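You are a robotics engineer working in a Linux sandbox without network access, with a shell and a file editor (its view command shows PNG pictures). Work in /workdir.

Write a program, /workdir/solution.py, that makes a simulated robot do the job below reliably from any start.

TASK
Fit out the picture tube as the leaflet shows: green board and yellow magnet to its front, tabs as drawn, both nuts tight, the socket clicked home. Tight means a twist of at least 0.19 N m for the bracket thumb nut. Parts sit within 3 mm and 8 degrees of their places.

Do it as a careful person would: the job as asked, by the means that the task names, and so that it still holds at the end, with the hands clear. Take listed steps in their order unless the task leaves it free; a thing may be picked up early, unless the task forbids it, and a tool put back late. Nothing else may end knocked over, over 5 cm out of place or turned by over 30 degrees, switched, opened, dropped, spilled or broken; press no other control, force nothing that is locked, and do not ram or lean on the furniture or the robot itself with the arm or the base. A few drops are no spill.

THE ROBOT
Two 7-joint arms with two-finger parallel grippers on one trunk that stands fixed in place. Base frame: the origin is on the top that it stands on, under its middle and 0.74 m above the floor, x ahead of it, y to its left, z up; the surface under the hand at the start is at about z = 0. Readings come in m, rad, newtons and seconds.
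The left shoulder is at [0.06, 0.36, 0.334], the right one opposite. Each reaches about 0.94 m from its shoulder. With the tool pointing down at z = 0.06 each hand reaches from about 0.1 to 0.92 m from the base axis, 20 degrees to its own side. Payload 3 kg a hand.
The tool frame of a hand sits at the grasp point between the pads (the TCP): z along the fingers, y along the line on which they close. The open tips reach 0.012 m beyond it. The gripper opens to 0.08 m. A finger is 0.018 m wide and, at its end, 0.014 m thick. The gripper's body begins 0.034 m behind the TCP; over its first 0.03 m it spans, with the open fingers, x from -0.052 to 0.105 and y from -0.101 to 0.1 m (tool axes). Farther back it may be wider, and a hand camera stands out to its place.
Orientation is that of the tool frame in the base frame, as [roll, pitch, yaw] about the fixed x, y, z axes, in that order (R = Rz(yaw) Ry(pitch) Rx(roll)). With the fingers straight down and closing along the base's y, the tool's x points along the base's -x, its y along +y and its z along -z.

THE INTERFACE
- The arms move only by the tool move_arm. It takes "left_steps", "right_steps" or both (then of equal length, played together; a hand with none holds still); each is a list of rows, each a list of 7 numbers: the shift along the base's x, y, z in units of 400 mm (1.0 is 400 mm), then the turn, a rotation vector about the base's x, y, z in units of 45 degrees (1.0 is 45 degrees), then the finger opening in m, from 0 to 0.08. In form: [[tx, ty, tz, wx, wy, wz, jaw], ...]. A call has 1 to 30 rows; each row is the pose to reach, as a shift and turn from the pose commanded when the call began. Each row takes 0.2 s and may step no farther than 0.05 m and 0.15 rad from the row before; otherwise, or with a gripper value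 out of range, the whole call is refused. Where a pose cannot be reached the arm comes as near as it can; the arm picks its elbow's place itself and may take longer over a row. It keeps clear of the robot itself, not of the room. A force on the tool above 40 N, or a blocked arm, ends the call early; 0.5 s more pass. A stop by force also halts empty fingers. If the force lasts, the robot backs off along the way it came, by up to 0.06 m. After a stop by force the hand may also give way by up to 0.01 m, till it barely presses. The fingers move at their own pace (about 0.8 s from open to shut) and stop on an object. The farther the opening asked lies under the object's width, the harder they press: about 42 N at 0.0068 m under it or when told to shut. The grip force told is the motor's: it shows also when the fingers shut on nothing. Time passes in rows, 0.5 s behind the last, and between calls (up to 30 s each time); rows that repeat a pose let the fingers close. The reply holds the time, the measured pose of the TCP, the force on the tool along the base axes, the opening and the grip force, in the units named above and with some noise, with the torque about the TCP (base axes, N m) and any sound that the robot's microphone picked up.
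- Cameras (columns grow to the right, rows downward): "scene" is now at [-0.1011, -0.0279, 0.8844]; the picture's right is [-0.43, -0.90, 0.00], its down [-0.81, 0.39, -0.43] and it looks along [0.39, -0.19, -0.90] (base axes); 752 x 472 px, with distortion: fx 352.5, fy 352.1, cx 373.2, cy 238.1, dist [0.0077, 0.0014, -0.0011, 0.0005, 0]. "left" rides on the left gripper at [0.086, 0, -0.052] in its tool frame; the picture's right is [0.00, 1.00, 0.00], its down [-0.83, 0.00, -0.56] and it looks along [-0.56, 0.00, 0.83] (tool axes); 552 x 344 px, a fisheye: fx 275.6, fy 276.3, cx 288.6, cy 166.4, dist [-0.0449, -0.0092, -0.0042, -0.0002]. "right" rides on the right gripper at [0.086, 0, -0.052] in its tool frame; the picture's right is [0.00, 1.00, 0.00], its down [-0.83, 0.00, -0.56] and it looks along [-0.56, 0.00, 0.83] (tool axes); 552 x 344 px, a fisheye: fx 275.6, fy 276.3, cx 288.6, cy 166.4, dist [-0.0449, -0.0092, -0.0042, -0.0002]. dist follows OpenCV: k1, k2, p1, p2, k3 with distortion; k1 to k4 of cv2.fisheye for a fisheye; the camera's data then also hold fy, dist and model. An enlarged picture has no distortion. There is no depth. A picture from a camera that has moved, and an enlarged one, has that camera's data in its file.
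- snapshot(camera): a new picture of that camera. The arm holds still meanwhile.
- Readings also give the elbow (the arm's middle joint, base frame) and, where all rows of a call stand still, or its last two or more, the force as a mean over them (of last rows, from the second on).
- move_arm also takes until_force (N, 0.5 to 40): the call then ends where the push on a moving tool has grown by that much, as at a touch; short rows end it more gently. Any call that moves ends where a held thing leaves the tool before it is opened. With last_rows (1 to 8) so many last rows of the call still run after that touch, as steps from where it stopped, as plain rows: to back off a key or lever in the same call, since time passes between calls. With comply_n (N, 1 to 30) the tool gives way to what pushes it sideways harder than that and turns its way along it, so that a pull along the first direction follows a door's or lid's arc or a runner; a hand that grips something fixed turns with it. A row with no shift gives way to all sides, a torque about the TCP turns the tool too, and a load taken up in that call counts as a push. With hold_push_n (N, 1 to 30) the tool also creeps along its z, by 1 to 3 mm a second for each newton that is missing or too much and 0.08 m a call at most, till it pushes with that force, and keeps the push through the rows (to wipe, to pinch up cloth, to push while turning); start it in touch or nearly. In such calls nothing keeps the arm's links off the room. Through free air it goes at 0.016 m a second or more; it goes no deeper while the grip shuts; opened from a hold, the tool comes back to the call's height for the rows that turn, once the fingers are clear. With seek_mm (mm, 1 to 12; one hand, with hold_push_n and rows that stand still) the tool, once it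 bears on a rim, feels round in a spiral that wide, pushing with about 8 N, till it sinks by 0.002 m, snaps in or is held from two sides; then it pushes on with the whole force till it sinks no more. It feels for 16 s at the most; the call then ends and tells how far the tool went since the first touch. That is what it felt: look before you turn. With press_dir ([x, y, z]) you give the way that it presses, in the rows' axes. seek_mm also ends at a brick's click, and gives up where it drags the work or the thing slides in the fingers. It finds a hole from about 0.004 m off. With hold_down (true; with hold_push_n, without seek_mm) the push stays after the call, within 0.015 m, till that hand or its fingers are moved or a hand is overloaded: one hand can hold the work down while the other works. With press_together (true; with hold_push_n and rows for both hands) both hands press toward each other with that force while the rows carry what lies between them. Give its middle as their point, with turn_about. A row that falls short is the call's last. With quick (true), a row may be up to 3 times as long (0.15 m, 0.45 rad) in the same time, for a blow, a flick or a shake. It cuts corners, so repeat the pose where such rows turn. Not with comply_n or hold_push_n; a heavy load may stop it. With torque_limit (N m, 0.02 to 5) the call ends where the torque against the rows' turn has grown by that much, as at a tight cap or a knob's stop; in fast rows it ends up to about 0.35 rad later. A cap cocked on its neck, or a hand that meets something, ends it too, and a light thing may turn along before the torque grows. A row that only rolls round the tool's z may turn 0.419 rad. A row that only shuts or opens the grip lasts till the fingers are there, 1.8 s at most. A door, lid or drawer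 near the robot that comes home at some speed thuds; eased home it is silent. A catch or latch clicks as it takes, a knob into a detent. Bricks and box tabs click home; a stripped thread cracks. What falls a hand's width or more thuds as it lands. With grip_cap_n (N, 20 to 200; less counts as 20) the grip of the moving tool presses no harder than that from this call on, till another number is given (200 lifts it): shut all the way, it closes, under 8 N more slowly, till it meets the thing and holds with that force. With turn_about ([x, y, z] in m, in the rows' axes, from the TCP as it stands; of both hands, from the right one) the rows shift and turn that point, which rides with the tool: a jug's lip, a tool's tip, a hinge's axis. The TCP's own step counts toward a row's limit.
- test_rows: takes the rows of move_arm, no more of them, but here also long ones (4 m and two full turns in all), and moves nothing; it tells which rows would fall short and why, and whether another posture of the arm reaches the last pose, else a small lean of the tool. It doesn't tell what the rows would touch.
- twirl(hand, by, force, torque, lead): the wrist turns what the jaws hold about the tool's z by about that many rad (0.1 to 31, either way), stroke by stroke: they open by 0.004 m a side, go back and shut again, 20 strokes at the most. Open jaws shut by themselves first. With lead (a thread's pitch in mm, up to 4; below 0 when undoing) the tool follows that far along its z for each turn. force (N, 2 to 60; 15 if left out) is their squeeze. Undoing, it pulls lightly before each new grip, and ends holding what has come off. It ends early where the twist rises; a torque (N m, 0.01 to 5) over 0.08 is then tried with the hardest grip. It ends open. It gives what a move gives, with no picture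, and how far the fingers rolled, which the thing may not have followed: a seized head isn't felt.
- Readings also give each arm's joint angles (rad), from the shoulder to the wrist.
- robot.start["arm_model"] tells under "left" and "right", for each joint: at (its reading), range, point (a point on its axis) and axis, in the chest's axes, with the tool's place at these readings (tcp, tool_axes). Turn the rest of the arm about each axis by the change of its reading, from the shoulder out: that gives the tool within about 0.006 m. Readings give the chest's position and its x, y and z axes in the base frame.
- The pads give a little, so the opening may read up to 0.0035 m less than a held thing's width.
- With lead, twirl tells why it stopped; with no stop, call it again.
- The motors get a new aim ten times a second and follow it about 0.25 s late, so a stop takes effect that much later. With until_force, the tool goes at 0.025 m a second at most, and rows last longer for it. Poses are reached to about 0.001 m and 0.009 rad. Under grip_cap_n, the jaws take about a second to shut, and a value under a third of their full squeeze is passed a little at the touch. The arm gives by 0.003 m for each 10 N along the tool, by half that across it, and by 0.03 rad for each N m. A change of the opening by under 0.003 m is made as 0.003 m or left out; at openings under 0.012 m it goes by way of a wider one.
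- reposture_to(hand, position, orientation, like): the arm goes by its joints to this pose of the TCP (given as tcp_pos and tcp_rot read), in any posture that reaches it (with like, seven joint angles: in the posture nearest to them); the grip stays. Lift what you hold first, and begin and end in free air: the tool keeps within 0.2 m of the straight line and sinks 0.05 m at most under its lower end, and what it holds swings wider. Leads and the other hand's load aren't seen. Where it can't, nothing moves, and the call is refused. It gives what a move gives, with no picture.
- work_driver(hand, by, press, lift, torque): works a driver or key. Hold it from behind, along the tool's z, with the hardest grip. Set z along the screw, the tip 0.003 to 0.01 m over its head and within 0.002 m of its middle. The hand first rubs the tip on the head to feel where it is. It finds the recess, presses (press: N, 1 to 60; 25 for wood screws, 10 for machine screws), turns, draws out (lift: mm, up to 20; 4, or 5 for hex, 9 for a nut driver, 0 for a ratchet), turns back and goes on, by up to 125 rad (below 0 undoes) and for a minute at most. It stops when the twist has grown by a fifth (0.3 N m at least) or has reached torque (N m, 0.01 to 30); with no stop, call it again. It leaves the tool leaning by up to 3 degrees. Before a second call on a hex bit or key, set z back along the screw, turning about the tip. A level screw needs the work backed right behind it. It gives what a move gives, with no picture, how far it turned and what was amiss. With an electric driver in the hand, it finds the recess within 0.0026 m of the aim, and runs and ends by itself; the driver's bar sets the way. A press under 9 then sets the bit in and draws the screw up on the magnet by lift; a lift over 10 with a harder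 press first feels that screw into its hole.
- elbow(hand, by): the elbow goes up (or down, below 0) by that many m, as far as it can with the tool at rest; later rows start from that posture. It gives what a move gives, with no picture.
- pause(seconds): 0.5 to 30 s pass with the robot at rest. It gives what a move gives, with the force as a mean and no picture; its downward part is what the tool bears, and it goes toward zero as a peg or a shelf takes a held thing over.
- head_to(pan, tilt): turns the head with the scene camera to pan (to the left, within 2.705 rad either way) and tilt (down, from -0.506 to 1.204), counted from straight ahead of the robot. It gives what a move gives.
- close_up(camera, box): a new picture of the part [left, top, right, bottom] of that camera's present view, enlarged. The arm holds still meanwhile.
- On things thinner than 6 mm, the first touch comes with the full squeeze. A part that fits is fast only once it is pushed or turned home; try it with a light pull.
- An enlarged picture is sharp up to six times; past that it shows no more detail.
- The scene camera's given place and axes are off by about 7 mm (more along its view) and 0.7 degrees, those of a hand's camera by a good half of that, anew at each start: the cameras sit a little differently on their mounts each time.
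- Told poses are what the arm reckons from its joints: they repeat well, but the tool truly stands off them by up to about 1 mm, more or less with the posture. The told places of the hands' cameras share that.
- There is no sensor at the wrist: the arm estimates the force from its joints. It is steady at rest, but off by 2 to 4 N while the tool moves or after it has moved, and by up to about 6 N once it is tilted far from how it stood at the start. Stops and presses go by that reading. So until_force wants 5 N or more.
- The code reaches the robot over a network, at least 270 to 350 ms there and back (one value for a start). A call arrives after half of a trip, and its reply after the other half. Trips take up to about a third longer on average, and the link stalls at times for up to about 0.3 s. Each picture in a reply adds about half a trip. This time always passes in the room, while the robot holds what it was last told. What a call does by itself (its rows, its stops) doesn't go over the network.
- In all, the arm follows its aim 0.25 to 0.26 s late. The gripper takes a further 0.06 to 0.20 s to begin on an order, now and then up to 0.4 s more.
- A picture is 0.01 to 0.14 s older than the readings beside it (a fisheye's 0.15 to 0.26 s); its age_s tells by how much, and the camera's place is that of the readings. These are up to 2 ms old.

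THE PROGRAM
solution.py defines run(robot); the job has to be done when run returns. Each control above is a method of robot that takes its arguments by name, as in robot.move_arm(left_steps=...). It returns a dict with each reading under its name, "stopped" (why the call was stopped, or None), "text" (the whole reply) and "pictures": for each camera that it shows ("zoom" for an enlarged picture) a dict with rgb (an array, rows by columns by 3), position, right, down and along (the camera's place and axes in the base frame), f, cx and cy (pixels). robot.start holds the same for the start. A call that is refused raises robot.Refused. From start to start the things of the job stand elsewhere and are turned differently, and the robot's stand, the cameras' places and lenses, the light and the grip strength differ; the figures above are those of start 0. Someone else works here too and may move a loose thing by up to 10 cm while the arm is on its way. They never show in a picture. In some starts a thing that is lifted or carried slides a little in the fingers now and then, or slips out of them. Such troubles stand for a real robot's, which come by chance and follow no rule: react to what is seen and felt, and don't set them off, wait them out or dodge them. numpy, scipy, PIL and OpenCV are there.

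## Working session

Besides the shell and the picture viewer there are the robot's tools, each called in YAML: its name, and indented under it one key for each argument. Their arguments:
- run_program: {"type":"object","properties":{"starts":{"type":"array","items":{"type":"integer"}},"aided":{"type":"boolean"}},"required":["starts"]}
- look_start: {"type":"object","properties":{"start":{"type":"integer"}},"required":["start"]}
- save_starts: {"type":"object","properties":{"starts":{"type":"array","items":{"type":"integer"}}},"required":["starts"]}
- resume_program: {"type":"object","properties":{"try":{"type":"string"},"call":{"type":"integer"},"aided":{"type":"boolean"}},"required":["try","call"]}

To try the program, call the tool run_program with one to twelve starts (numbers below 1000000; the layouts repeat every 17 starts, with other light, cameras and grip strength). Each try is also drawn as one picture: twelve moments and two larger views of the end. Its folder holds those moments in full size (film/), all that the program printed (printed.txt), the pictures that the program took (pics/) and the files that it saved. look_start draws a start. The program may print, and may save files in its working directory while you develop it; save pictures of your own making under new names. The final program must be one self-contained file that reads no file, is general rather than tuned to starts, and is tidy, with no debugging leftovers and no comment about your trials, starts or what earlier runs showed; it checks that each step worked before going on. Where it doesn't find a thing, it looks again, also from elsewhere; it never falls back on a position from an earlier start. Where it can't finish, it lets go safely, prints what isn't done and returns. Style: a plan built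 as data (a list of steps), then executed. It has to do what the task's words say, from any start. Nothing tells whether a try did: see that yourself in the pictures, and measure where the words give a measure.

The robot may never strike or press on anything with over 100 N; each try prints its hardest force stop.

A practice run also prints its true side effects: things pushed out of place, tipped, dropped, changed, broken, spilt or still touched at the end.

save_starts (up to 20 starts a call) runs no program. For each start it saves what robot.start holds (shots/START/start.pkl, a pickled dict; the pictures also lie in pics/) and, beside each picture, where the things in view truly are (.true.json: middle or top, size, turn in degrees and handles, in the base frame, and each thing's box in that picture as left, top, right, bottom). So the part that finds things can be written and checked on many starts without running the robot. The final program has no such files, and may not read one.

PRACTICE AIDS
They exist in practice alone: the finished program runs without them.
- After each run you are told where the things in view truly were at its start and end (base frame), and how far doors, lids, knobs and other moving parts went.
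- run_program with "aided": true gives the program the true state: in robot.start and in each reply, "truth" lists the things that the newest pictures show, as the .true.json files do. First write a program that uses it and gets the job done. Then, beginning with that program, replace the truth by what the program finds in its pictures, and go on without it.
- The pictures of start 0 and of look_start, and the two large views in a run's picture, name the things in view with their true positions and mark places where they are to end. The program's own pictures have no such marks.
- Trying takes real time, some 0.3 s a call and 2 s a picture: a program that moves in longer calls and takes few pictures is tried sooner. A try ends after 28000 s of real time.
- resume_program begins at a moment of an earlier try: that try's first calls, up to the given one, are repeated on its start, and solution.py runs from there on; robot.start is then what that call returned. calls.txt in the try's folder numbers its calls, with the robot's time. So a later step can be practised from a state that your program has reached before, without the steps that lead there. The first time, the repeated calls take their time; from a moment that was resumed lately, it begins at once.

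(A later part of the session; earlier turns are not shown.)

```bash
cd /workdir; cat src/g_plan.py src/h_eye.py
```

```text
# ---------------------------------------------------------------- choosing grips

CARRY = .180                        # height of a held part's underside while it is moved over the tube
DRAG = .035                         # how far a part is drawn out of a tight place


@dataclass(frozen=True)
class Seat:
    """Where a part belongs, in the tube's frame."""
    part: Part
    height: float
    turn: float = 0.0
    post: int = 0                   # on the neck (0), or on the post to the left (1) or right (-1) of the tube's x
    gates: tuple = (.168,)          # heights of the underside just before it has to pass over something

    def __str__(self):
        return {1: "left ", 0: "", -1: "right "}[self.post] + self.part.name

    def pose(self, tube):
        return tube @ level((0, self.post * POST_SPAN, self.height), self.turn)


@dataclass(frozen=True)
class Grip:
    """How the tool stands on a part: the camera's side from the part's x, the lean, and the shift to that side."""
    side: float
    lean: float
    slide: float = 0.0
    floor: float = 0.0              # how high over the bench the part lies
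    aside: float = 0.0              # a shift along the closing line: the fingers draw the part in as they shut

    def opening(self, part):
        return 2 * (part.radius + abs(self.aside)) + (.010 if self.aside else .016)

    def pad_drop(self):
        """How far the pads' lowest corner hangs under their middle."""
        return .009 * (np.cos(self.lean) + abs(np.sin(self.lean)))

    def height_on(self, part):
        """Height of the pads' middle over the part's underside, with the whole hand clear of the bench."""
        body = (HAND_BODY - (0, 0, PAD_MIDDLE)) @ tool_pose((0, 0, 0), 0, self.lean)[2, :3]
        return max(part.grip_height, max(self.pad_drop() + .001, .002 - body.min()) - self.floor)

    def tool_on(self, part):
        """The tool's pose in the part's frame."""
        T = tool_pose(heading(self.side) * self.slide + UP * self.height_on(part), self.side, self.lean)
        return T @ pose((0, self.aside, -PAD_MIDDLE))

    def suits(self, part):
        """Whether the pads get enough of the part, and keep off its nose."""
        overlap = part.height - self.height_on(part) + self.pad_drop()
        return (overlap > min(.0045, 0.7 * part.height) and abs(wrap(self.side, np.pi)) <= part.free
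                and self.opening(part) <= .08)

    def resembles(self, other):
        return abs(wrap(self.side - other.side)) + abs(self.lean - other.lean) + 10 * abs(self.slide - other.slide) < 0.3

    def plainness(self):
        """1 for the grip that is surest to hold a part, and less for awkward ones."""
        return 1 - 0.3 * abs(self.lean - 20 * DEG) - 12 * abs(self.aside) - 2 * abs(self.slide)


def at_height(T, z):
    return shifted(T, UP * (z - T[2, 3]))


def way_down(tool):
    return [shifted(tool, UP * HOVER * t) for t in (1, .5, 0)]


def lowest(seat, tool):
    """How low the hand can bring a part's underside before the gripper's body nears the tube's pins."""
    if seat.part in (BRACKET, NUT):
        return seat.height
    palm = apply(tool, np.array([0, 0, -PALM]))
    over = palm[2] + (np.hypot(*palm[:2]) - .006) * np.tan(np.arccos(-tool[2, 2]))
    return max(seat.height, PIN_TOP + .004 - over)


def beside(part, goal, tool, tube):
    """The pose of a held part at which the camera sees both it and the tube's pins."""
    T = pose((*tube[:2, 3], CARRY)) @ pose(-goal[:3, 3]) @ goal
    toward = heading(azimuth_of((goal @ tool)[:3, 1 if part is BRACKET else 0]))
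    room = .03 if part is BRACKET else .016
    return shifted(T, -toward * ((part.outline() @ goal[:3, :3].T @ toward).max() + room))


def alike(part, T):
    """The poses in which a part looks as it does at T."""
    n = part.symmetry or 18
    return [T @ level((0, 0, 0), k * 2 * np.pi / n) for k in range(n)]


def turned_like(part, T, other):
    """T, turned to lie as near to the azimuth of `other` as the part's symmetry allows."""
    turn = azimuth_of(other[:3, 0]) - azimuth_of(T[:3, 0])
    return pose(T[:3, 3], UP * (turn - (wrap(turn, 2 * np.pi / part.symmetry) if part.symmetry else 0))) @ pose(-T[:3, 3]) @ T


@dataclass
class Choice:
    """A way to move a part: taken at the pose `start` with `grip`, it is brought to the pose `goal`."""
    score: float = 0.0
    grip: Grip = None
    start: np.ndarray = None
    goal: np.ndarray = None


class Grips:
    """Finds grips in which the arm can both take a part and bring it to its place."""

    def __init__(self, arm):
        self.arm = arm
        self.shunned = []           # poses at which the hand has met something

    def score(self, tools, jaw):
        found = self.arm.course(tools, hand_points(jaw), keep=1)
        return found[0][0] if found else 0

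    def at_bench(self, tool, jaw):
        """How easily the hand comes down to the pose `tool`."""
        if any(np.all(abs(tool - T) < (0.4, 0.4, 0.4, .02)) for T in self.shunned):
            return 0
        score = self.score(way_down(tool), jaw)
        return score if score and self.arm.allows(tool, jaw) else 0

    def take(self, part, T, grip):
        """How easily the hand takes a part, and nothing else with it."""
        tool = T @ grip.tool_on(part)
        score = self.at_bench(tool, grip.opening(part))
        return score if score and self.arm.space.hand_gaps(tool[None], hand_points(2 * part.radius))[0][0] > MM else 0

    @staticmethod
    def way_in(seat, goal, tool, tube):
        """The tool's poses from beside the neck down to the seat."""
        heights = np.linspace(CARRY, lowest(seat, tool) + .006, 3)
        return [T @ tool for T in [beside(seat.part, goal, tool, tube)] + [at_height(goal, z) for z in heights]]

    def for_tube(self, seat, tube, floor):
        """The grips that can fit a part, the best first."""
        part, goal = seat.part, seat.pose(tube)
        if part is BRACKET:
            options = [(T, Grip(0, lean * DEG, slide, floor)) for T in alike(part, goal) for lean in (20, 25, 30, 40)
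                       for slide in (-.06, -.066, -.072)]
        else:
            toward, options = azimuth_of(self.arm.kin.shoulder - goal[:3, 3]), []
            for azimuth in toward + np.arange(-90, 91, 15) * DEG:
                T = turned_like(part, goal, level((0, 0, 0), azimuth))
                side = round(wrap(azimuth - azimuth_of(T[:3, 0])), 4)
                options += [(T, Grip(side, lean * DEG)) for lean in ((25, 35, 45) if part is NUT else (35, 40, 45))]
        fits = [Choice(self.score(self.way_in(seat, T, grip.tool_on(part), tube), 2 * part.radius + .008), grip, goal=T)
                for T, grip in options if grip.suits(part)]
        return sorted([fit for fit in fits if fit.score > 0], key=lambda fit: -fit.score)

    def direct(self, part, T, fits):
        """The best of `fits` in which the part can be taken from T."""
        best, tried = Choice(), set()
        for fit in fits:
            if fit.score > best.score and fit.grip not in tried:
                tried.add(fit.grip)
                for start in alike(part, T):
                    ease = self.take(part, start, fit.grip)
                    score = min(fit.score, ease) + 0.01 * ease
                    if score > best.score:
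                        best = replace(fit, score=score, start=start)
        return best

    def any_takes(self, part, T):
        """The best few of all grips in which the part can be taken from T."""
        slides = (-.07, -.062, .062, .07) + (0,) * int(T[2, 3] == 0) if part is BRACKET else (0,)
        grips = [Grip(side * DEG, lean * DEG, slide, T[2, 3], aside * MM) for side in range(0, 360, 10)
                 for lean in (-30, -20, -10, 0, 10, 20, 35, 45, 50, 55) for slide in slides
                 for aside in (0, -6, 6, -12, 12, -20, 20, -27, 27)]
        rated = []
        for grip in sorted([grip for grip in grips if grip.suits(part)], key=lambda grip: -grip.plainness()):
            if sum(score > EASY * grip.plainness() for score, _ in rated) >= 8:
                break
            rated.append((self.leeway(part, T, grip, -0.25), grip))
        best = []
        for _, grip in sorted(rated, key=lambda r: -r[0]):
            if len(best) < 8 and not any(grip.resembles(other) for other in best):
                best.append(grip)
        best[:3] = [self.improved(part, T, grip) for grip in best[:3]]
        takes = [Choice(min(EASY, self.take(part, T, grip)) * grip.plainness(), grip, T) for grip in best]
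        return sorted([take for take in takes if take.score > 0], key=lambda take: -take.score)

    def leeway(self, part, T, grip, least):
        """A rough score for taking a part; below 0 and down to `least`, it tells how much room is missing."""
        tools = [shifted(T @ grip.tool_on(part), UP * height) for height in (0, HOVER)]
        layers = self.arm.ratings(tools, hand_points(grip.opening(part)), least)
        score = min([np.minimum(own, room).max() for _, own, room in layers], default=least)
        return min(score, min(score, EASY) * grip.plainness())

    def improved(self, part, T, grip):
        """A grip near `grip` that leaves the arm more room, found by small random changes."""
        best, slide = self.leeway(part, T, grip, -0.25), grip.slide
        for size in np.linspace(1, 0.3, 200 if best < 0.7 * EASY else 0):
            change = self.arm.space.random.normal(0, size, 4) * (4 * DEG * (part is not BRACKET), 3 * DEG, MM, 3 * MM)
            other = Grip(grip.side + change[0], np.clip(grip.lean + change[1], -35 * DEG, 58 * DEG),
                         np.clip(grip.slide + change[2], slide - .006, slide + .006), grip.floor, grip.aside + change[3])
            score = self.leeway(part, T, other, min(best, 0)) if other.suits(part) else best
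            if score > best:
                best, grip = score, other
        return grip

    def by_way_of(self, part, T, fits, places):
        """The best way to move a part to one of `places` from which it can be fitted."""
        takes, best = self.any_takes(part, T), Choice()
        for laid in places:
            if not takes or best.score > 0.9 * min(takes[0].score, fits[0].score):
                break
            if nearest(self.arm.space.room, apply(laid, part.outline())[None] + UP * .006)[0] < .005:
                continue
            onward = None
            for take in [take for take in takes if take.score > best.score]:
                score = min(take.score, self.take(part, laid, replace(take.grip, aside=0)))
                if score > best.score:
                    onward = onward or self.direct(part, laid, fits[:6])
                    if min(score, onward.score) > best.score:
                        best = replace(take, score=min(score, onward.score), goal=laid)
        return best

    def way_to_drag(self, part, T):
        """For a part that is hard to take, the best way to draw it into more room by one open finger on its top.

        The choice holds the tool's first and last pose.
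        """
        space, top, best = self.arm.space, T[:3, 3] + UP * part.height, Choice()
        if part is BRACKET or any(take.score > DOUBTFUL for take in self.any_takes(part, T)):
            return best
        for side, finger in product(np.arange(0, 360, 4) * DEG, (1, -1)):
            shift = -finger * DRAG * tool_pose(top, side)[:3, 1]
            room = nearest(space.room + space.body, top + np.outer((0, .5, 1), shift)[:, None], within=.2)
            gain = min(1, 2 * np.diff(room).min() / (DRAG / 2))
            for lean in np.arange(-39, 40, 3) * DEG:
                if gain * EASY > best.score:
                    tool = tool_pose(top, side, lean) @ pose((.005 * np.sign(lean), -finger * .047, -.012))
                    tools = [shifted(tool, way) for way in (shift / 3 + UP * HOVER, shift / 3, STILL, shift)]
                    score = gain * min(EASY, self.score(tools, .08))
                    if score > best.score:
                        best = Choice(score, start=tool, goal=tools[-1])
        return best

# ---------------------------------------------------------------- the hand's camera

class Eye:
    """The right hand's camera."""

    def __init__(self, arm):
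        self.arm, self.mount = arm, np.eye(4)
        self.lens = View(arm.robot.start["pictures"]["right"])
        self.on_tool = np.linalg.inv(arm.T) @ self.lens.told

    def whole(self):
        return View(self.arm.robot.snapshot(camera="right")["pictures"]["right"], self.mount)

    def cut(self, box):
        reply = self.arm.robot.close_up(camera="right", box=[float(side) for side in box])
        return View(reply["pictures"]["zoom"], self.mount)

    def zoom(self, points, margin):
        """An enlarged picture of some points, with a margin round them."""
        self.lens.T = self.arm.T @ self.on_tool @ self.mount
        pixels, size = self.lens.project(points), np.array(self.lens.rgb.shape[1::-1])
        half = np.clip(np.ptp(pixels, axis=0).max() / 2 + margin * self.lens.scale(points.mean(0)), 40, size[1] / 2 - 1)
        middle = np.clip((pixels.min(0) + pixels.max(0)) / 2, half + .5, size - half - .5)
        return self.cut([*middle - half, *middle + half])

    def tool_to_see(self, point, azimuth, lean, distance):
        """The tool's pose at which the camera looks at a point from a distance."""
        T = tool_pose((0, 0, 0), azimuth, lean)
        return shifted(T, point - apply(T @ self.on_tool, UP * distance))
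```

```bash
cd /workdir; cat src/i_job.py src/y_plan.py
```

```text
# ---------------------------------------------------------------- the job

WALL = Block((1.24, -.3), 0, (.5, 1.5), 1.5)
UNSEEN = Block((.64, -.3), 0, (.5, 1.5), Relief.CEILING)    # where things may stand, before the bench is known
LEFT_REST = np.array([.40, .38, .40])
SURVEY_HEIGHT = .35
LOOKOUTS = [(.30, -.70, 180, 38), (.36, -.58, 180, 15), (.30, -.45, 180, 38), (.36, -.33, 180, 15),
            (.30, -.20, 180, 38), (.36, -.08, 180, 15), (.30, .05, 180, 38)]        # x, y, the camera's side, lean
OVERLOOKS = [(.56, -.10, 0, 0), (.56, -.35, 0, 0), (.56, -.60, 0, 0), (.22, -.94, 180, 30)]     # to see behind things
TILE = (158, 0, 418, 260)                                   # the part of the picture that the fingers leave free
SEEN, SURE = 0.47, 0.55                                     # the share of edges that tells a part: close, from afar
KIT = .48                                                   # the tube's own parts lie within this distance of it
STROKE, SPIN_HEIGHT, TURNING_JAW = 1.56, .135, .034
WRENCH_STROKE, WRENCH_HEIGHT = 0.7, .129
TIGHT = 0.28                                                # N m as read: the task's 0.19, and the wrist's own drag
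BEAR_DOWN = 15                                              # N


def happens(outcomes, times):
    """Whether so many of the outcomes are true; no more of them are drawn than that takes."""
    return len(list(islice(filter(None, outcomes), times))) == times


class Job:
    """What is known of the bench, and the things that the robot can do on it."""

    def __init__(self, robot):
        self.robot, self.arm = robot, Arm(robot)
        self.eye, self.grips = Eye(self.arm), Grips(self.arm)
        self.bench = self.tube = self.relief = None
        self.tiles, self.wholes, self.rounds = [], [], 0    # the last pictures of the bench
        self.things, self.rests, self.strangers = None, [], []
        self.fitted = []                                    # the seats that have their part
        self.held = self.tool = None                        # the part in the hand, and the tool's pose in its frame

    # ------------------------------------------------------------ getting to know the bench

    def clear_left_hand(self):
        """Lift both hands over everything on the bench, and take the left one out of the way."""
        start = np.array(self.robot.start["left_tcp_pos"])
        way = [start, np.maximum(start, (-1, -1, LEFT_REST[2])), LEFT_REST]
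        rows = [p for a, b in zip(way, way[1:]) for p in np.linspace(a, b, int(np.linalg.norm(b - a) / .045) + 2)[1:]]
        reply = self.robot.move_arm(left_steps=[[*map(float, (p - start) / 0.4), 0, 0, 0, 0.08] for p in rows])
        if np.linalg.norm(reply["left_tcp_pos"] - LEFT_REST) > .05:
            raise Failed("the left hand didn't get there")
        if self.arm.T[2, 3] < SURVEY_HEIGHT - .02:
            self.arm.glide(at_height(self.arm.T, SURVEY_HEIGHT))

    def furnish(self, without=None):
        """Tell the arm what stands in the room."""
        room = [WALL, UNSEEN]
        if self.relief:
            room = [WALL, self.relief, *self.rests, *tube_obstacles(self.tube)]
            room += [o for s in self.fitted if s is not without for o in s.part.obstacles(s.pose(self.tube))]
            room += [o for t in self.things or [] if t is not without for o in t.part.obstacles(t.T)]
        self.arm.space.furnish(room)

    def look_round(self):
        """Take pictures of the whole bench from above, each time from somewhat other places."""
        aside, turn = [(0, 0), (.05, 12), (-.05, -12)][self.rounds % 3]
        self.rounds, self.tiles, self.wholes = self.rounds + 1, [], []
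        self.furnish()
        if self.arm.jaw < .08:
            self.arm.set_jaw(.08)
        for k, (x, y, side, lean) in enumerate(LOOKOUTS + OVERLOOKS):
            try:
                self.arm.reach([tool_pose((x, y + aside, SURVEY_HEIGHT), (side + turn) * DEG, lean * DEG)])
            except NoWay:
                continue
            self.wholes.append(self.eye.whole())
            if k < len(LOOKOUTS):
                self.tiles.append(self.eye.cut(TILE))
        if not self.tiles:
            raise NoWay("the arm can't look at the bench")
        self.bench = bench_chroma(self.tiles)

    def map_bench(self):
        """Work out what stands on the bench, besides the robot, the tube and its parts."""
        self.relief = Relief(self.wholes + self.tiles, self.bench)
        foot = self.arm.kin.shoulder[:2]
        self.relief.leave_out([Pillar(foot - (x, 0), .095, 0) for x in (.005, .04, .08)] + [Pillar((0, 0), .05, 0)], .012)
        self.relief.leave_out([*tube_obstacles(self.tube), *self.rests], .015)
        self.relief.leave_out([o for t in self.things or [] for o in t.part.obstacles(t.T)], .015)
        self.furnish()

    def locate_tube(self):
        self.look_round()
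        self.tube = find_tube(self.tiles, self.bench)
        if self.tube is None:
            raise Failed("the tube wasn't seen")
        self.map_bench()

    def calibrate(self):
        """Find how the camera sits on the hand, from pictures of the tube from three sides."""
        cap, views = apply(self.tube, UP * CAP_TOP), []
        toward = azimuth_of(self.arm.kin.shoulder - cap) + self.arm.space.random.uniform(-5, 5) * DEG
        self.eye.mount = np.eye(4)
        for side, lean, distance in [(-60, 35, .15), (0, 45, .12), (60, 35, .15)]:
            self.arm.reach([self.eye.tool_to_see(cap, toward + side * DEG, lean * DEG, distance)])
            views.append(self.eye.zoom(np.vstack([apply(self.tube, STAND[:, 0]), cap]), .02))
        slack = (.01, .01, 0, 0, 0, .05) + 3 * (.004,) + 3 * (.006,)
        T, _ = fit_edges(views, STAND, self.tube, slack, .008)
        pins = [find_pins(view, T, .005) for view in views]
        if any(p is None for p in pins):
            raise Failed("the tube's pins weren't seen")
        marks = [(UP * PIN_TOP, view.project(p)) for view, p in zip(views, pins)]
        for view in views:
            view.T = view.told
        T, share = fit_edges(views, STAND, T, slack, .008, marks)
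        if share < 0.4:
            raise Failed("the pictures of the tube don't agree")
        self.tube, self.eye.mount = T, np.linalg.inv(views[0].told) @ views[0].T
        for view in self.tiles + self.wholes:
            view.T = view.told @ self.eye.mount

    def take_stock(self):
        """Find the parts that are still to be fitted, in the last pictures of the bench or else in new ones."""
        if not self.tiles:
            self.look_round()
            T = find_tube(self.tiles, self.bench)
            if T is not None and not np.allclose(T[:2, [0, 3]], self.tube[:2, [0, 3]], atol=(.04, .005)):
                self.tube = T
        wanted = [seat.part for seat in SEATS if seat not in self.fitted]
        taken, self.things = tube_obstacles(self.tube)[:1], []
        found = [(score, part, T) for part in dict.fromkeys(wanted) for score, T in find_parts(self.tiles, self.bench, part)]
        for score, part, T in sorted(found, key=lambda f: -f[0]):
            place = T[:3, 3] * (1, 1, 0)
            others = taken + [o for p, o in self.strangers if p is part]
            if (part in wanted and score > SURE and np.linalg.norm(place - self.tube[:3, 3]) < KIT
                    and nearest(others, place[None, None])[0] > 0):
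                wanted.remove(part)
                self.things.append(Thing(part, T))
                taken += part.obstacles(T)
                if T[2, 3] > 0 and not self.rests:
                    self.rests = [Block(place, azimuth_of(T[:3, 0]), REST_HALF, REST_TOP)]
        self.map_bench()
        self.tiles = []
        return wanted

    def locate_parts(self):
        missing = self.take_stock()
        if missing and self.rounds < 3:
            raise Failed("not seen: " + ", ".join(part.name for part in missing))

    # ------------------------------------------------------------ measuring

    def gauge_tube(self):
        """Measure the tube anew from where the hand is: its turn by the stand, its place by the pins."""
        view = self.eye.zoom(apply(self.tube, STAND[:, 0]), .015)
        T, share = fit_edges([view], STAND, self.tube, (.004, .004, .001, 0, 0, .03), .005)
        T = T if share > 0.15 else self.tube
        pins = find_pins(self.eye.zoom(apply(T, CAP[:, 0] + UP * CAP_TOP), .012), T, .008)
        if pins is None:
            self.things = None
            raise Failed("the tube's pins weren't seen")
        self.tube = level(pins * (1, 1, 0), azimuth_of(T[:3, 0]))

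    def visit_tube(self):
        """Go over the tube and measure it anew."""
        if self.things is None:
            self.take_stock()
        self.furnish()
        for _ in self.viewpoints(apply(self.tube, UP * CAP_TOP), .15):
            return self.gauge_tube()
        raise NoWay("the arm can't look at the tube")

    def gauge_hold(self):
        """Measure how the part sits in the hand."""
        part, T = self.held, self.arm.T @ np.linalg.inv(self.tool)
        view = self.eye.zoom(apply(T, part.outline()), .012)
        firm, loose = (.002, .002, .001, .005, .005), (.002, .002, .004, .1, .1)
        best, share = fit_part(view, self.bench, part, [T], loose if part is BRACKET else firm, 2 * MM)
        starts = [T, best]
        if share < 0.6:
            across = self.arm.T[:3, 1]
            for drop in (0, .004, .008):
                starts += [turned_like(part, S, T) for _, S in sightings(view, self.bench, part, T[:3, 3] - UP * drop, .012, 2)]
            starts += [pose(self.arm.T[:3, 3], across * tilt * DEG) @ pose(-self.arm.T[:3, 3]) @ T for tilt in (-20, -10, 10, 20)]
        other, more = fit_part(view, self.bench, part, starts, loose, 2 * MM)
        if more > share + 0.17:
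            best, share = other, more
        if share < 0.4:
            raise Failed(f"the {part.name} doesn't sit in the hand as it should")
        self.tool = np.linalg.inv(best) @ self.arm.T

    def holds(self):
        return -.005 < self.arm.width - 2 * self.held.radius < .002 and self.arm.squeeze > 1

    def check_hold(self):
        if not self.holds():
            raise Failed(f"the {self.held.name} isn't in the hand")

    # ------------------------------------------------------------ moving parts

    def viewpoints(self, point, distance):
        """Take the camera to one side of a point after another, as far as the arm gets there."""
        toward = azimuth_of(self.arm.kin.shoulder - point)
        for side in (0, 50, -50, 100, -100):
            try:
                self.arm.reach([self.eye.tool_to_see(point, toward + side * DEG, 35 * DEG, distance)])
            except NoWay:
                continue
            yield True

    def look_at(self, thing):
        """A part's pose, from a close look at where it was: from here, and if need be from elsewhere."""
        part, share, T = thing.part, 0, None
        for _ in chain([None], islice(self.viewpoints(thing.T[:3, 3], .22), 2)):
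            view = self.eye.zoom(apply(thing.T, part.outline()), .016)
            share, T = max([(share, T)] + sightings(view, self.bench, part, thing.T[:3, 3], .014), key=lambda s: s[0])
            if share > SEEN:
                return T
        self.things = None
        if share > 0.25:
            self.strangers.append((part, Pillar(T[:3, 3], .004, 1)))
        raise Failed(f"the {part.name} isn't where it was")

    def approach(self, thing, tool, jaw, onward=None):
        """Bring the open hand over the pose `tool`, and measure the part from close by; gives its pose."""
        arm, way = self.arm, way_down(tool)
        self.furnish(without=thing)
        arm.set_jaw(jaw)
        arm.reach(way, onward)
        T = self.look_at(thing)
        if not np.allclose(arm.T, way[0], atol=.03):
            arm.reach(way, onward)
        return at_height(T, thing.T[2, 3])

    def drag(self, thing, choice):
        """Press a fingertip on a part, draw it along the bench, and see that it came along."""
        arm, shift = self.arm, (choice.goal - choice.start)[:3, 3]
        T = self.approach(thing, shifted(choice.start, shift / 3), .08)
        tool = shifted(choice.start, (T - thing.T)[:3, 3])
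        for way in (shift / 3, STILL):
            arm.glide(shifted(tool, way + UP * .007))
        arm.lower(shifted(tool, -UP * .004), step=MM, until_force=22)
        arm.nudge(shift, step=.004)
        arm.nudge(UP * HOVER / 2)
        thing.T = shifted(T, 0.9 * shift)
        thing.T = at_height(self.look_at(thing), T[2, 3])

    def pick(self, thing, choice):
        """Look at a part from close by, take it and lift it."""
        arm, part, tool = self.arm, thing.part, choice.grip.tool_on(thing.part)
        onward = at_height(choice.goal, CARRY if choice.goal[2, 3] > REST_TOP else HOVER) @ tool
        T = self.approach(thing, choice.start @ tool, choice.grip.opening(part), onward)
        thing.T = T = turned_like(part, T, choice.start)
        if np.linalg.norm(turn_between(T, choice.start)) > 15 * DEG or not self.grips.take(part, T, choice.grip):
            raise Failed(f"the {part.name} lies otherwise than it seemed")
        arm.glide(shifted(T @ tool, UP * (part.height + .012)), until_force=15)
        arm.lower(T @ tool, until_force=10)
        if np.linalg.norm((arm.T - T @ tool)[:3, 3]) > .0035:
            self.things = None
            self.grips.shunned.append(T @ tool)
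            raise Bumped(f"the hand met something beside the {part.name}")
        arm.shut(part.squeezes)
        centred = shifted(T, arm.T[:3, 1] * (arm.T[:3, 1] @ (arm.T - T)[:3, 3]))
        self.held, self.tool = part, np.linalg.inv(centred) @ arm.T
        self.things = [t for t in self.things if t is not thing]
        self.check_hold()
        arm.load = apply(np.linalg.inv(self.tool), part.outline())
        arm.nudge(UP * HOVER)
        self.check_hold()

    def release(self):
        self.arm.set_jaw(self.held.opening())
        self.held = self.arm.load = None

    def free_spots(self, count=3):
        """Places on the bench with much room round them, where the arm works easily."""
        grid = plane(np.array([.3, -.3, 0]), .4, .02).reshape(-1, 3)
        radius = np.linalg.norm(grid[:, :2] - self.arm.kin.shoulder[:2], axis=1)
        grid = grid[(radius > .28) & (radius < .5) & (grid[:, 0] > .15)]
        room = nearest(self.arm.space.room, grid[:, None], within=.12) - 0.1 * np.linalg.norm(grid - self.tube[:3, 3], axis=1)
        spots = []
        for spot in grid[np.argsort(-room)]:
            if len(spots) < count and all(np.linalg.norm(spot - other) > .08 for other in spots):
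                spots.append(spot)
        return spots

    def places_for(self, thing):
        """Poses to which a part may be moved: the bracket stays on its rest, where it has one."""
        if thing.T[2, 3] > 0:
            rest = level((*self.rests[0].centre, REST_TOP), azimuth_of(thing.T[:3, 0]))
            return [rest @ level((along, 0, 0), turn * DEG) for turn in (0, 15, -15, 30, -30, 45, -45)
                    for along in (0, -.02, .02)]
        return [level(spot, turn * DEG) for spot in [thing.T[:3, 3], *self.free_spots()] for turn in range(0, 360, 30)]

    def lay_down(self, T=None):
        """Set the held part on the bench: at T, or else wherever there is room."""
        arm, part = self.arm, self.held
        self.furnish()
        if T is None:
            places = [level(spot, turn * DEG) for spot in self.free_spots() for turn in range(0, 360, 30)]
            T = max(places, key=lambda T: self.grips.at_bench(T @ self.tool, part.opening()))
        arm.reach(way_down(T @ self.tool))
        self.check_hold()
        arm.nudge(-UP * HOVER / 2)
        arm.lower(shifted(T @ self.tool, -UP * MM), until_force=8)
        self.release()
        arm.nudge(UP * HOVER)
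        if self.things is not None:
            self.things.append(Thing(part, T))

    def ways(self, seat, thing):
        """The best way to fit a part as it lies and, where that is hard, the best way to move it first."""
        self.furnish(without=thing)
        fits = self.grips.for_tube(seat, self.tube, thing.T[2, 3])
        direct = self.grips.direct(thing.part, thing.T, fits)
        if not fits or direct.score > min(.05, 0.5 * fits[0].score):
            return direct, Choice()
        return direct, self.grips.by_way_of(thing.part, thing.T, fits, self.places_for(thing))

    def fetch(self, seat):
        """Take a part in a grip that can fit it, if need be after moving it to a better place; gives its goal."""
        part, moved = seat.part, False
        if not any(t.part is part for t in self.things or []):
            self.take_stock()
        for _ in range(5):
            ways = [(*self.ways(seat, thing), thing) for thing in self.things if thing.part is part]
            if not ways:
                raise Failed(f"the {part.name} wasn't seen")
            direct, detour, thing = max(ways, key=lambda way: max(way[0].score, 0.3 * way[1].score))
            self.furnish(without=thing)
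            ease = max(direct.score, detour.score)
            drag = self.grips.way_to_drag(part, thing.T) if ease < DOUBTFUL else Choice()
            if drag.score > 0.5 * ease:
                self.drag(thing, drag)
            elif direct.score > (0 if moved else 0.6 * detour.score):
                self.pick(thing, direct)
                return direct.goal
            elif detour.score:
                self.pick(thing, detour)
                self.lay_down(detour.goal)
                moved = True
            else:
                break
        raise NoWay(f"the arm can't take the {part.name}")

    # ------------------------------------------------------------ fitting

    def underside(self):
        return (self.arm.T @ np.linalg.inv(self.tool))[2, 3]

    def thread(self, seat, goal, miss):
        """Measure the held part against the tube and lower it to its seat; tells whether it got there."""
        arm, part = self.arm, self.held
        self.gauge_hold()
        self.gauge_tube()
        goal = shifted(turned_like(part, seat.pose(self.tube), goal), miss[0] * heading(azimuth_of(arm.T[:3, 0])) + miss[1] * arm.T[:3, 1])
        self.furnish()
        if not self.grips.score(self.grips.way_in(seat, goal, self.tool, self.tube), 2 * part.radius + .008):
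            raise NoWay(f"the {part.name} can't be fitted as it sits in the hand")
        low = THREAD_START if part is NUT else lowest(seat, self.tool)
        arm.glide(at_height(goal, CARRY + .002) @ self.tool)
        for height in (*seat.gates, low - (0 if low > seat.height and part is not NUT else .004)):
            arm.lower(at_height(goal, height) @ self.tool, until_force=8)
            self.check_hold()
            if arm.stopped:
                break
        return self.underside() < low + .003

    def click_home(self):
        """Press the socket till it clicks, and try it with a light pull."""
        for push in (12, 20, 28):
            self.arm.lower(shifted(self.arm.T, -UP * .016), step=MM, until_force=push)
            self.arm.glide(shifted(self.arm.T, UP * .009), step=MM, until_force=7)
            if self.arm.stopped and self.underside() < SEATS[-1].height + .003:
                return self.arm.lower(shifted(self.arm.T, -UP * .008), step=MM, until_force=8)
        raise Failed("the socket didn't click home")

    def fit(self, seat):
        """Fetch a part, put it on the tube, and see that it sits as it should."""
        arm, part = self.arm, seat.part
        if seat not in self.fitted:
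            goal = self.fetch(seat)
            self.furnish()
            arm.reach(self.grips.way_in(seat, goal, self.tool, self.tube))
            for miss in [(0, 0), (0, 0), (.7, 0), (-.7, 0), (0, .7), (0, -.7)]:
                self.check_hold()
                if self.thread(seat, goal, np.array(miss) * MM):
                    break
                arm.nudge(UP * (CARRY + .002 - self.underside()))
                arm.glide(beside(part, goal, self.tool, self.tube) @ self.tool)
            else:
                raise Failed(f"the {part.name} doesn't go on")
            if part is SOCKET:
                self.click_home()
            rise = CARRY + .01 - self.underside()
            self.release()
            self.fitted.append(seat)
            arm.nudge(UP * rise)
        self.inspect(seat)

    def sight(self, seat, heights):
        """Where a picture shows a part on the tube, at about one of `heights`: its pose, or None."""
        part, T = seat.part, seat.pose(self.tube)
        view = self.eye.zoom(apply(at_height(T, heights[0]), part.outline()), .012)
        T, share = fit_part(view, self.bench, part, [at_height(T, z) for z in heights], (.001, .001, .003, 0, 0), 2 * MM)
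        return T if share > 0.35 else None

    def inspect(self, seat):
        """See that a part sits where it belongs: from where the hand is, and if need be from elsewhere."""
        height = THREAD_START if seat.part is NUT else seat.height
        self.furnish()
        for elsewhere in chain([False], self.viewpoints(at_height(seat.pose(self.tube), height)[:3, 3], .17)):
            if elsewhere:
                self.gauge_tube()
            T = self.sight(seat, [height])
            if T is not None and abs(T[2, 3] - height) < .003 and abs(turn_between(seat.pose(self.tube), T)[2]) < 6 * DEG:
                return
        raise Failed(f"the {seat.part.name} doesn't sit as it should")

    def sight_nut(self, seat):
        """Where the nut between the open fingers is."""
        nut = self.sight(seat, np.linspace(seat.height, THREAD_START, 5))
        if nut is None:
            raise Failed("the nut isn't on its stud")
        return nut[:3, 3]

    def tighten(self, seat):
        """Come to a nut from the side, run it down and pull it tight."""
        self.visit_tube()
        arm, centre = self.arm, at_height(seat.pose(self.tube), SPIN_HEIGHT)[:3, 3]
        outward = azimuth_of(centre - self.tube[:3, 3])
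        way = [tool_pose(centre + heading(outward) * d, outward) for d in (.05, .025, 0)]
        self.furnish(without=seat)
        arm.set_jaw(NUT.opening())
        arm.reach(way + [tool_pose(centre, outward + t * STROKE) for t in (.25, .5, .25, 0, -.25, -.5)])
        try:
            arm.glide(way[-1], step=.01, until_force=8)
            if arm.stopped:
                raise Bumped("the hand met something beside the nut")
            arm.glide(tool_pose((*self.sight_nut(seat)[:2], SPIN_HEIGHT), outward + STROKE / 2))
            arm.set_jaw(TURNING_JAW)
            seated = (self.spin_nut(seat) < seat.height + .0012 for _ in range(16))
            if not happens(seated, times=3):
                raise Failed("the nut doesn't come down")
            if not happens((self.wrench_nut(outward, rows=4, torque_limit=TIGHT) for _ in range(16)), times=2):
                raise Failed("the nut doesn't get tight")
            for _ in range(3):                              # a stop by torque may turn the nut back a little
                self.wrench_nut(outward, rows=12)
        finally:
            arm.set_jaw(NUT.opening())
            arm.glide(tool_pose((*arm.T[:2, 3], SPIN_HEIGHT), outward))
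            arm.glide(way[0], step=.015)

    def take_nut(self):
        """Shut the fingers on the nut; gives the shift that eases the push from the side, as the tube stands loose."""
        shift = self.arm.yield_for(0)
        if abs(self.arm.width - 2 * NUT.radius) > .004:
            raise Failed("the nut isn't between the fingers")
        return shift

    def spin_nut(self, seat):
        """Turn the nut by three strokes, and see how high it then is."""
        arm, start = self.arm, azimuth_of(self.arm.T[:3, 0])

        def roll(shift, begin, end, jaw):
            return [(shift, -UP * (begin + (end - begin) * t), jaw) for t in (0, .25, .5, .75, 1, 1)]

        arm.play(roll(self.take_nut(), 0, STROKE, 0))
        shift = UP * (SPIN_HEIGHT - arm.T[2, 3]) - arm.yield_for(TURNING_JAW)
        back = wrap(azimuth_of(arm.T[:3, 0]) - start)
        again = roll(shift, back, back + STROKE, 0) + roll(shift, back + STROKE, back, TURNING_JAW)
        arm.play(roll(shift, 0, back, TURNING_JAW) + 2 * again)
        return self.sight_nut(seat)[2]

    def wrench_nut(self, outward, rows, **options):
        """Take the nut low and turn it by a short stroke; tells whether the twist stopped that.

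        The hand bears down meanwhile, so that the pads carry more twist before they slip.
        """
        arm, start = self.arm, tool_pose((*self.arm.T[:2, 3], WRENCH_HEIGHT), outward + WRENCH_STROKE / 2)
        arm.glide(start)
        shift = self.take_nut()
        turns = np.r_[np.zeros(5), np.linspace(0, WRENCH_STROKE, rows + 1), WRENCH_STROKE]
        arm.play([(shift, -UP * turn, 0) for turn in turns], hold_push_n=BEAR_DOWN, **options)
        resisted = "torque" in (arm.stopped or "")
        unbend = UP * np.clip(arm.force[2], 0, BEAR_DOWN) * SPRING[2]
        arm.play([(unbend, STILL, jaw) for jaw in (0, TURNING_JAW, TURNING_JAW)])
        return resisted

    # ------------------------------------------------------------ after trouble, and at the end

    def back_off(self):
        """Get the hand empty and clear of everything."""
        arm = self.arm
        if self.held and not self.holds():
            self.release()
            self.things = None
        near_tube = self.tube is not None and np.linalg.norm(arm.T[:2, 3] - self.tube[:2, 3]) < .1
        rise = (CARRY + .035 if near_tube else HOVER + .02) - arm.T[2, 3]
        if rise > 0:
            arm.nudge(UP * rise, until_force=15)
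        if self.held:
            self.lay_down()

    def withdraw(self):
        self.furnish()
        self.arm.reach([tool_pose((*self.arm.T[:2, 3], SURVEY_HEIGHT), azimuth_of(self.arm.T[:3, 0]), 30 * DEG)])

# ---------------------------------------------------------------- the plan

TAB = 47.5 * DEG                    # from the tube's front to each centring ring's tab, as the leaflet draws them
NUTS = [Seat(NUT, .113, post=post, gates=(STUD_TOP + .004,)) for post in (1, -1)]
SEATS = [Seat(CUSHION, .068), Seat(YOKE, .076), Seat(BRACKET, .108, 90 * DEG, gates=(.168, STUD_TOP + .004)), *NUTS,
         Seat(RED, .113, -TAB), Seat(BLUE, .121, TAB), Seat(MAGNET, .129), Seat(TRAP, .143),
         Seat(SOCKET, .164, gates=(PIN_TOP + .003,))]

PLAN = [("take the left hand out of the way", Job.clear_left_hand),
        ("find the tube", Job.locate_tube),
        ("calibrate the hand's camera", Job.calibrate),
        ("find the parts", Job.locate_parts),
        *[(f"fit the {seat}", Job.fit, seat) for seat in SEATS[:5]],
        *[(f"tighten the {seat}", Job.tighten, seat) for seat in NUTS],
        *[(f"fit the {seat}", Job.fit, seat) for seat in SEATS[5:]],
        ("take the hand clear", Job.withdraw)]
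ATTEMPTS = 5


def attempt(job, name, action, *arguments):
    """Do one step; after trouble, get clear and try again. Tells whether it worked."""
    for tried in range(ATTEMPTS):
        try:
            if tried:
                job.back_off()
            action(job, *arguments)
            return True
        except (Failed, job.robot.Refused) as trouble:
            print(f"{name}: {trouble}")
    return False


def run(robot):
    job = Job(robot)
    for k, step in enumerate(PLAN):
        if not attempt(job, *step):
            attempt(job, "let go", Job.back_off)
            print("Not done: " + "; ".join(name for name, *_ in PLAN[k:]))
            return
    print("The picture tube is fitted out.")
```

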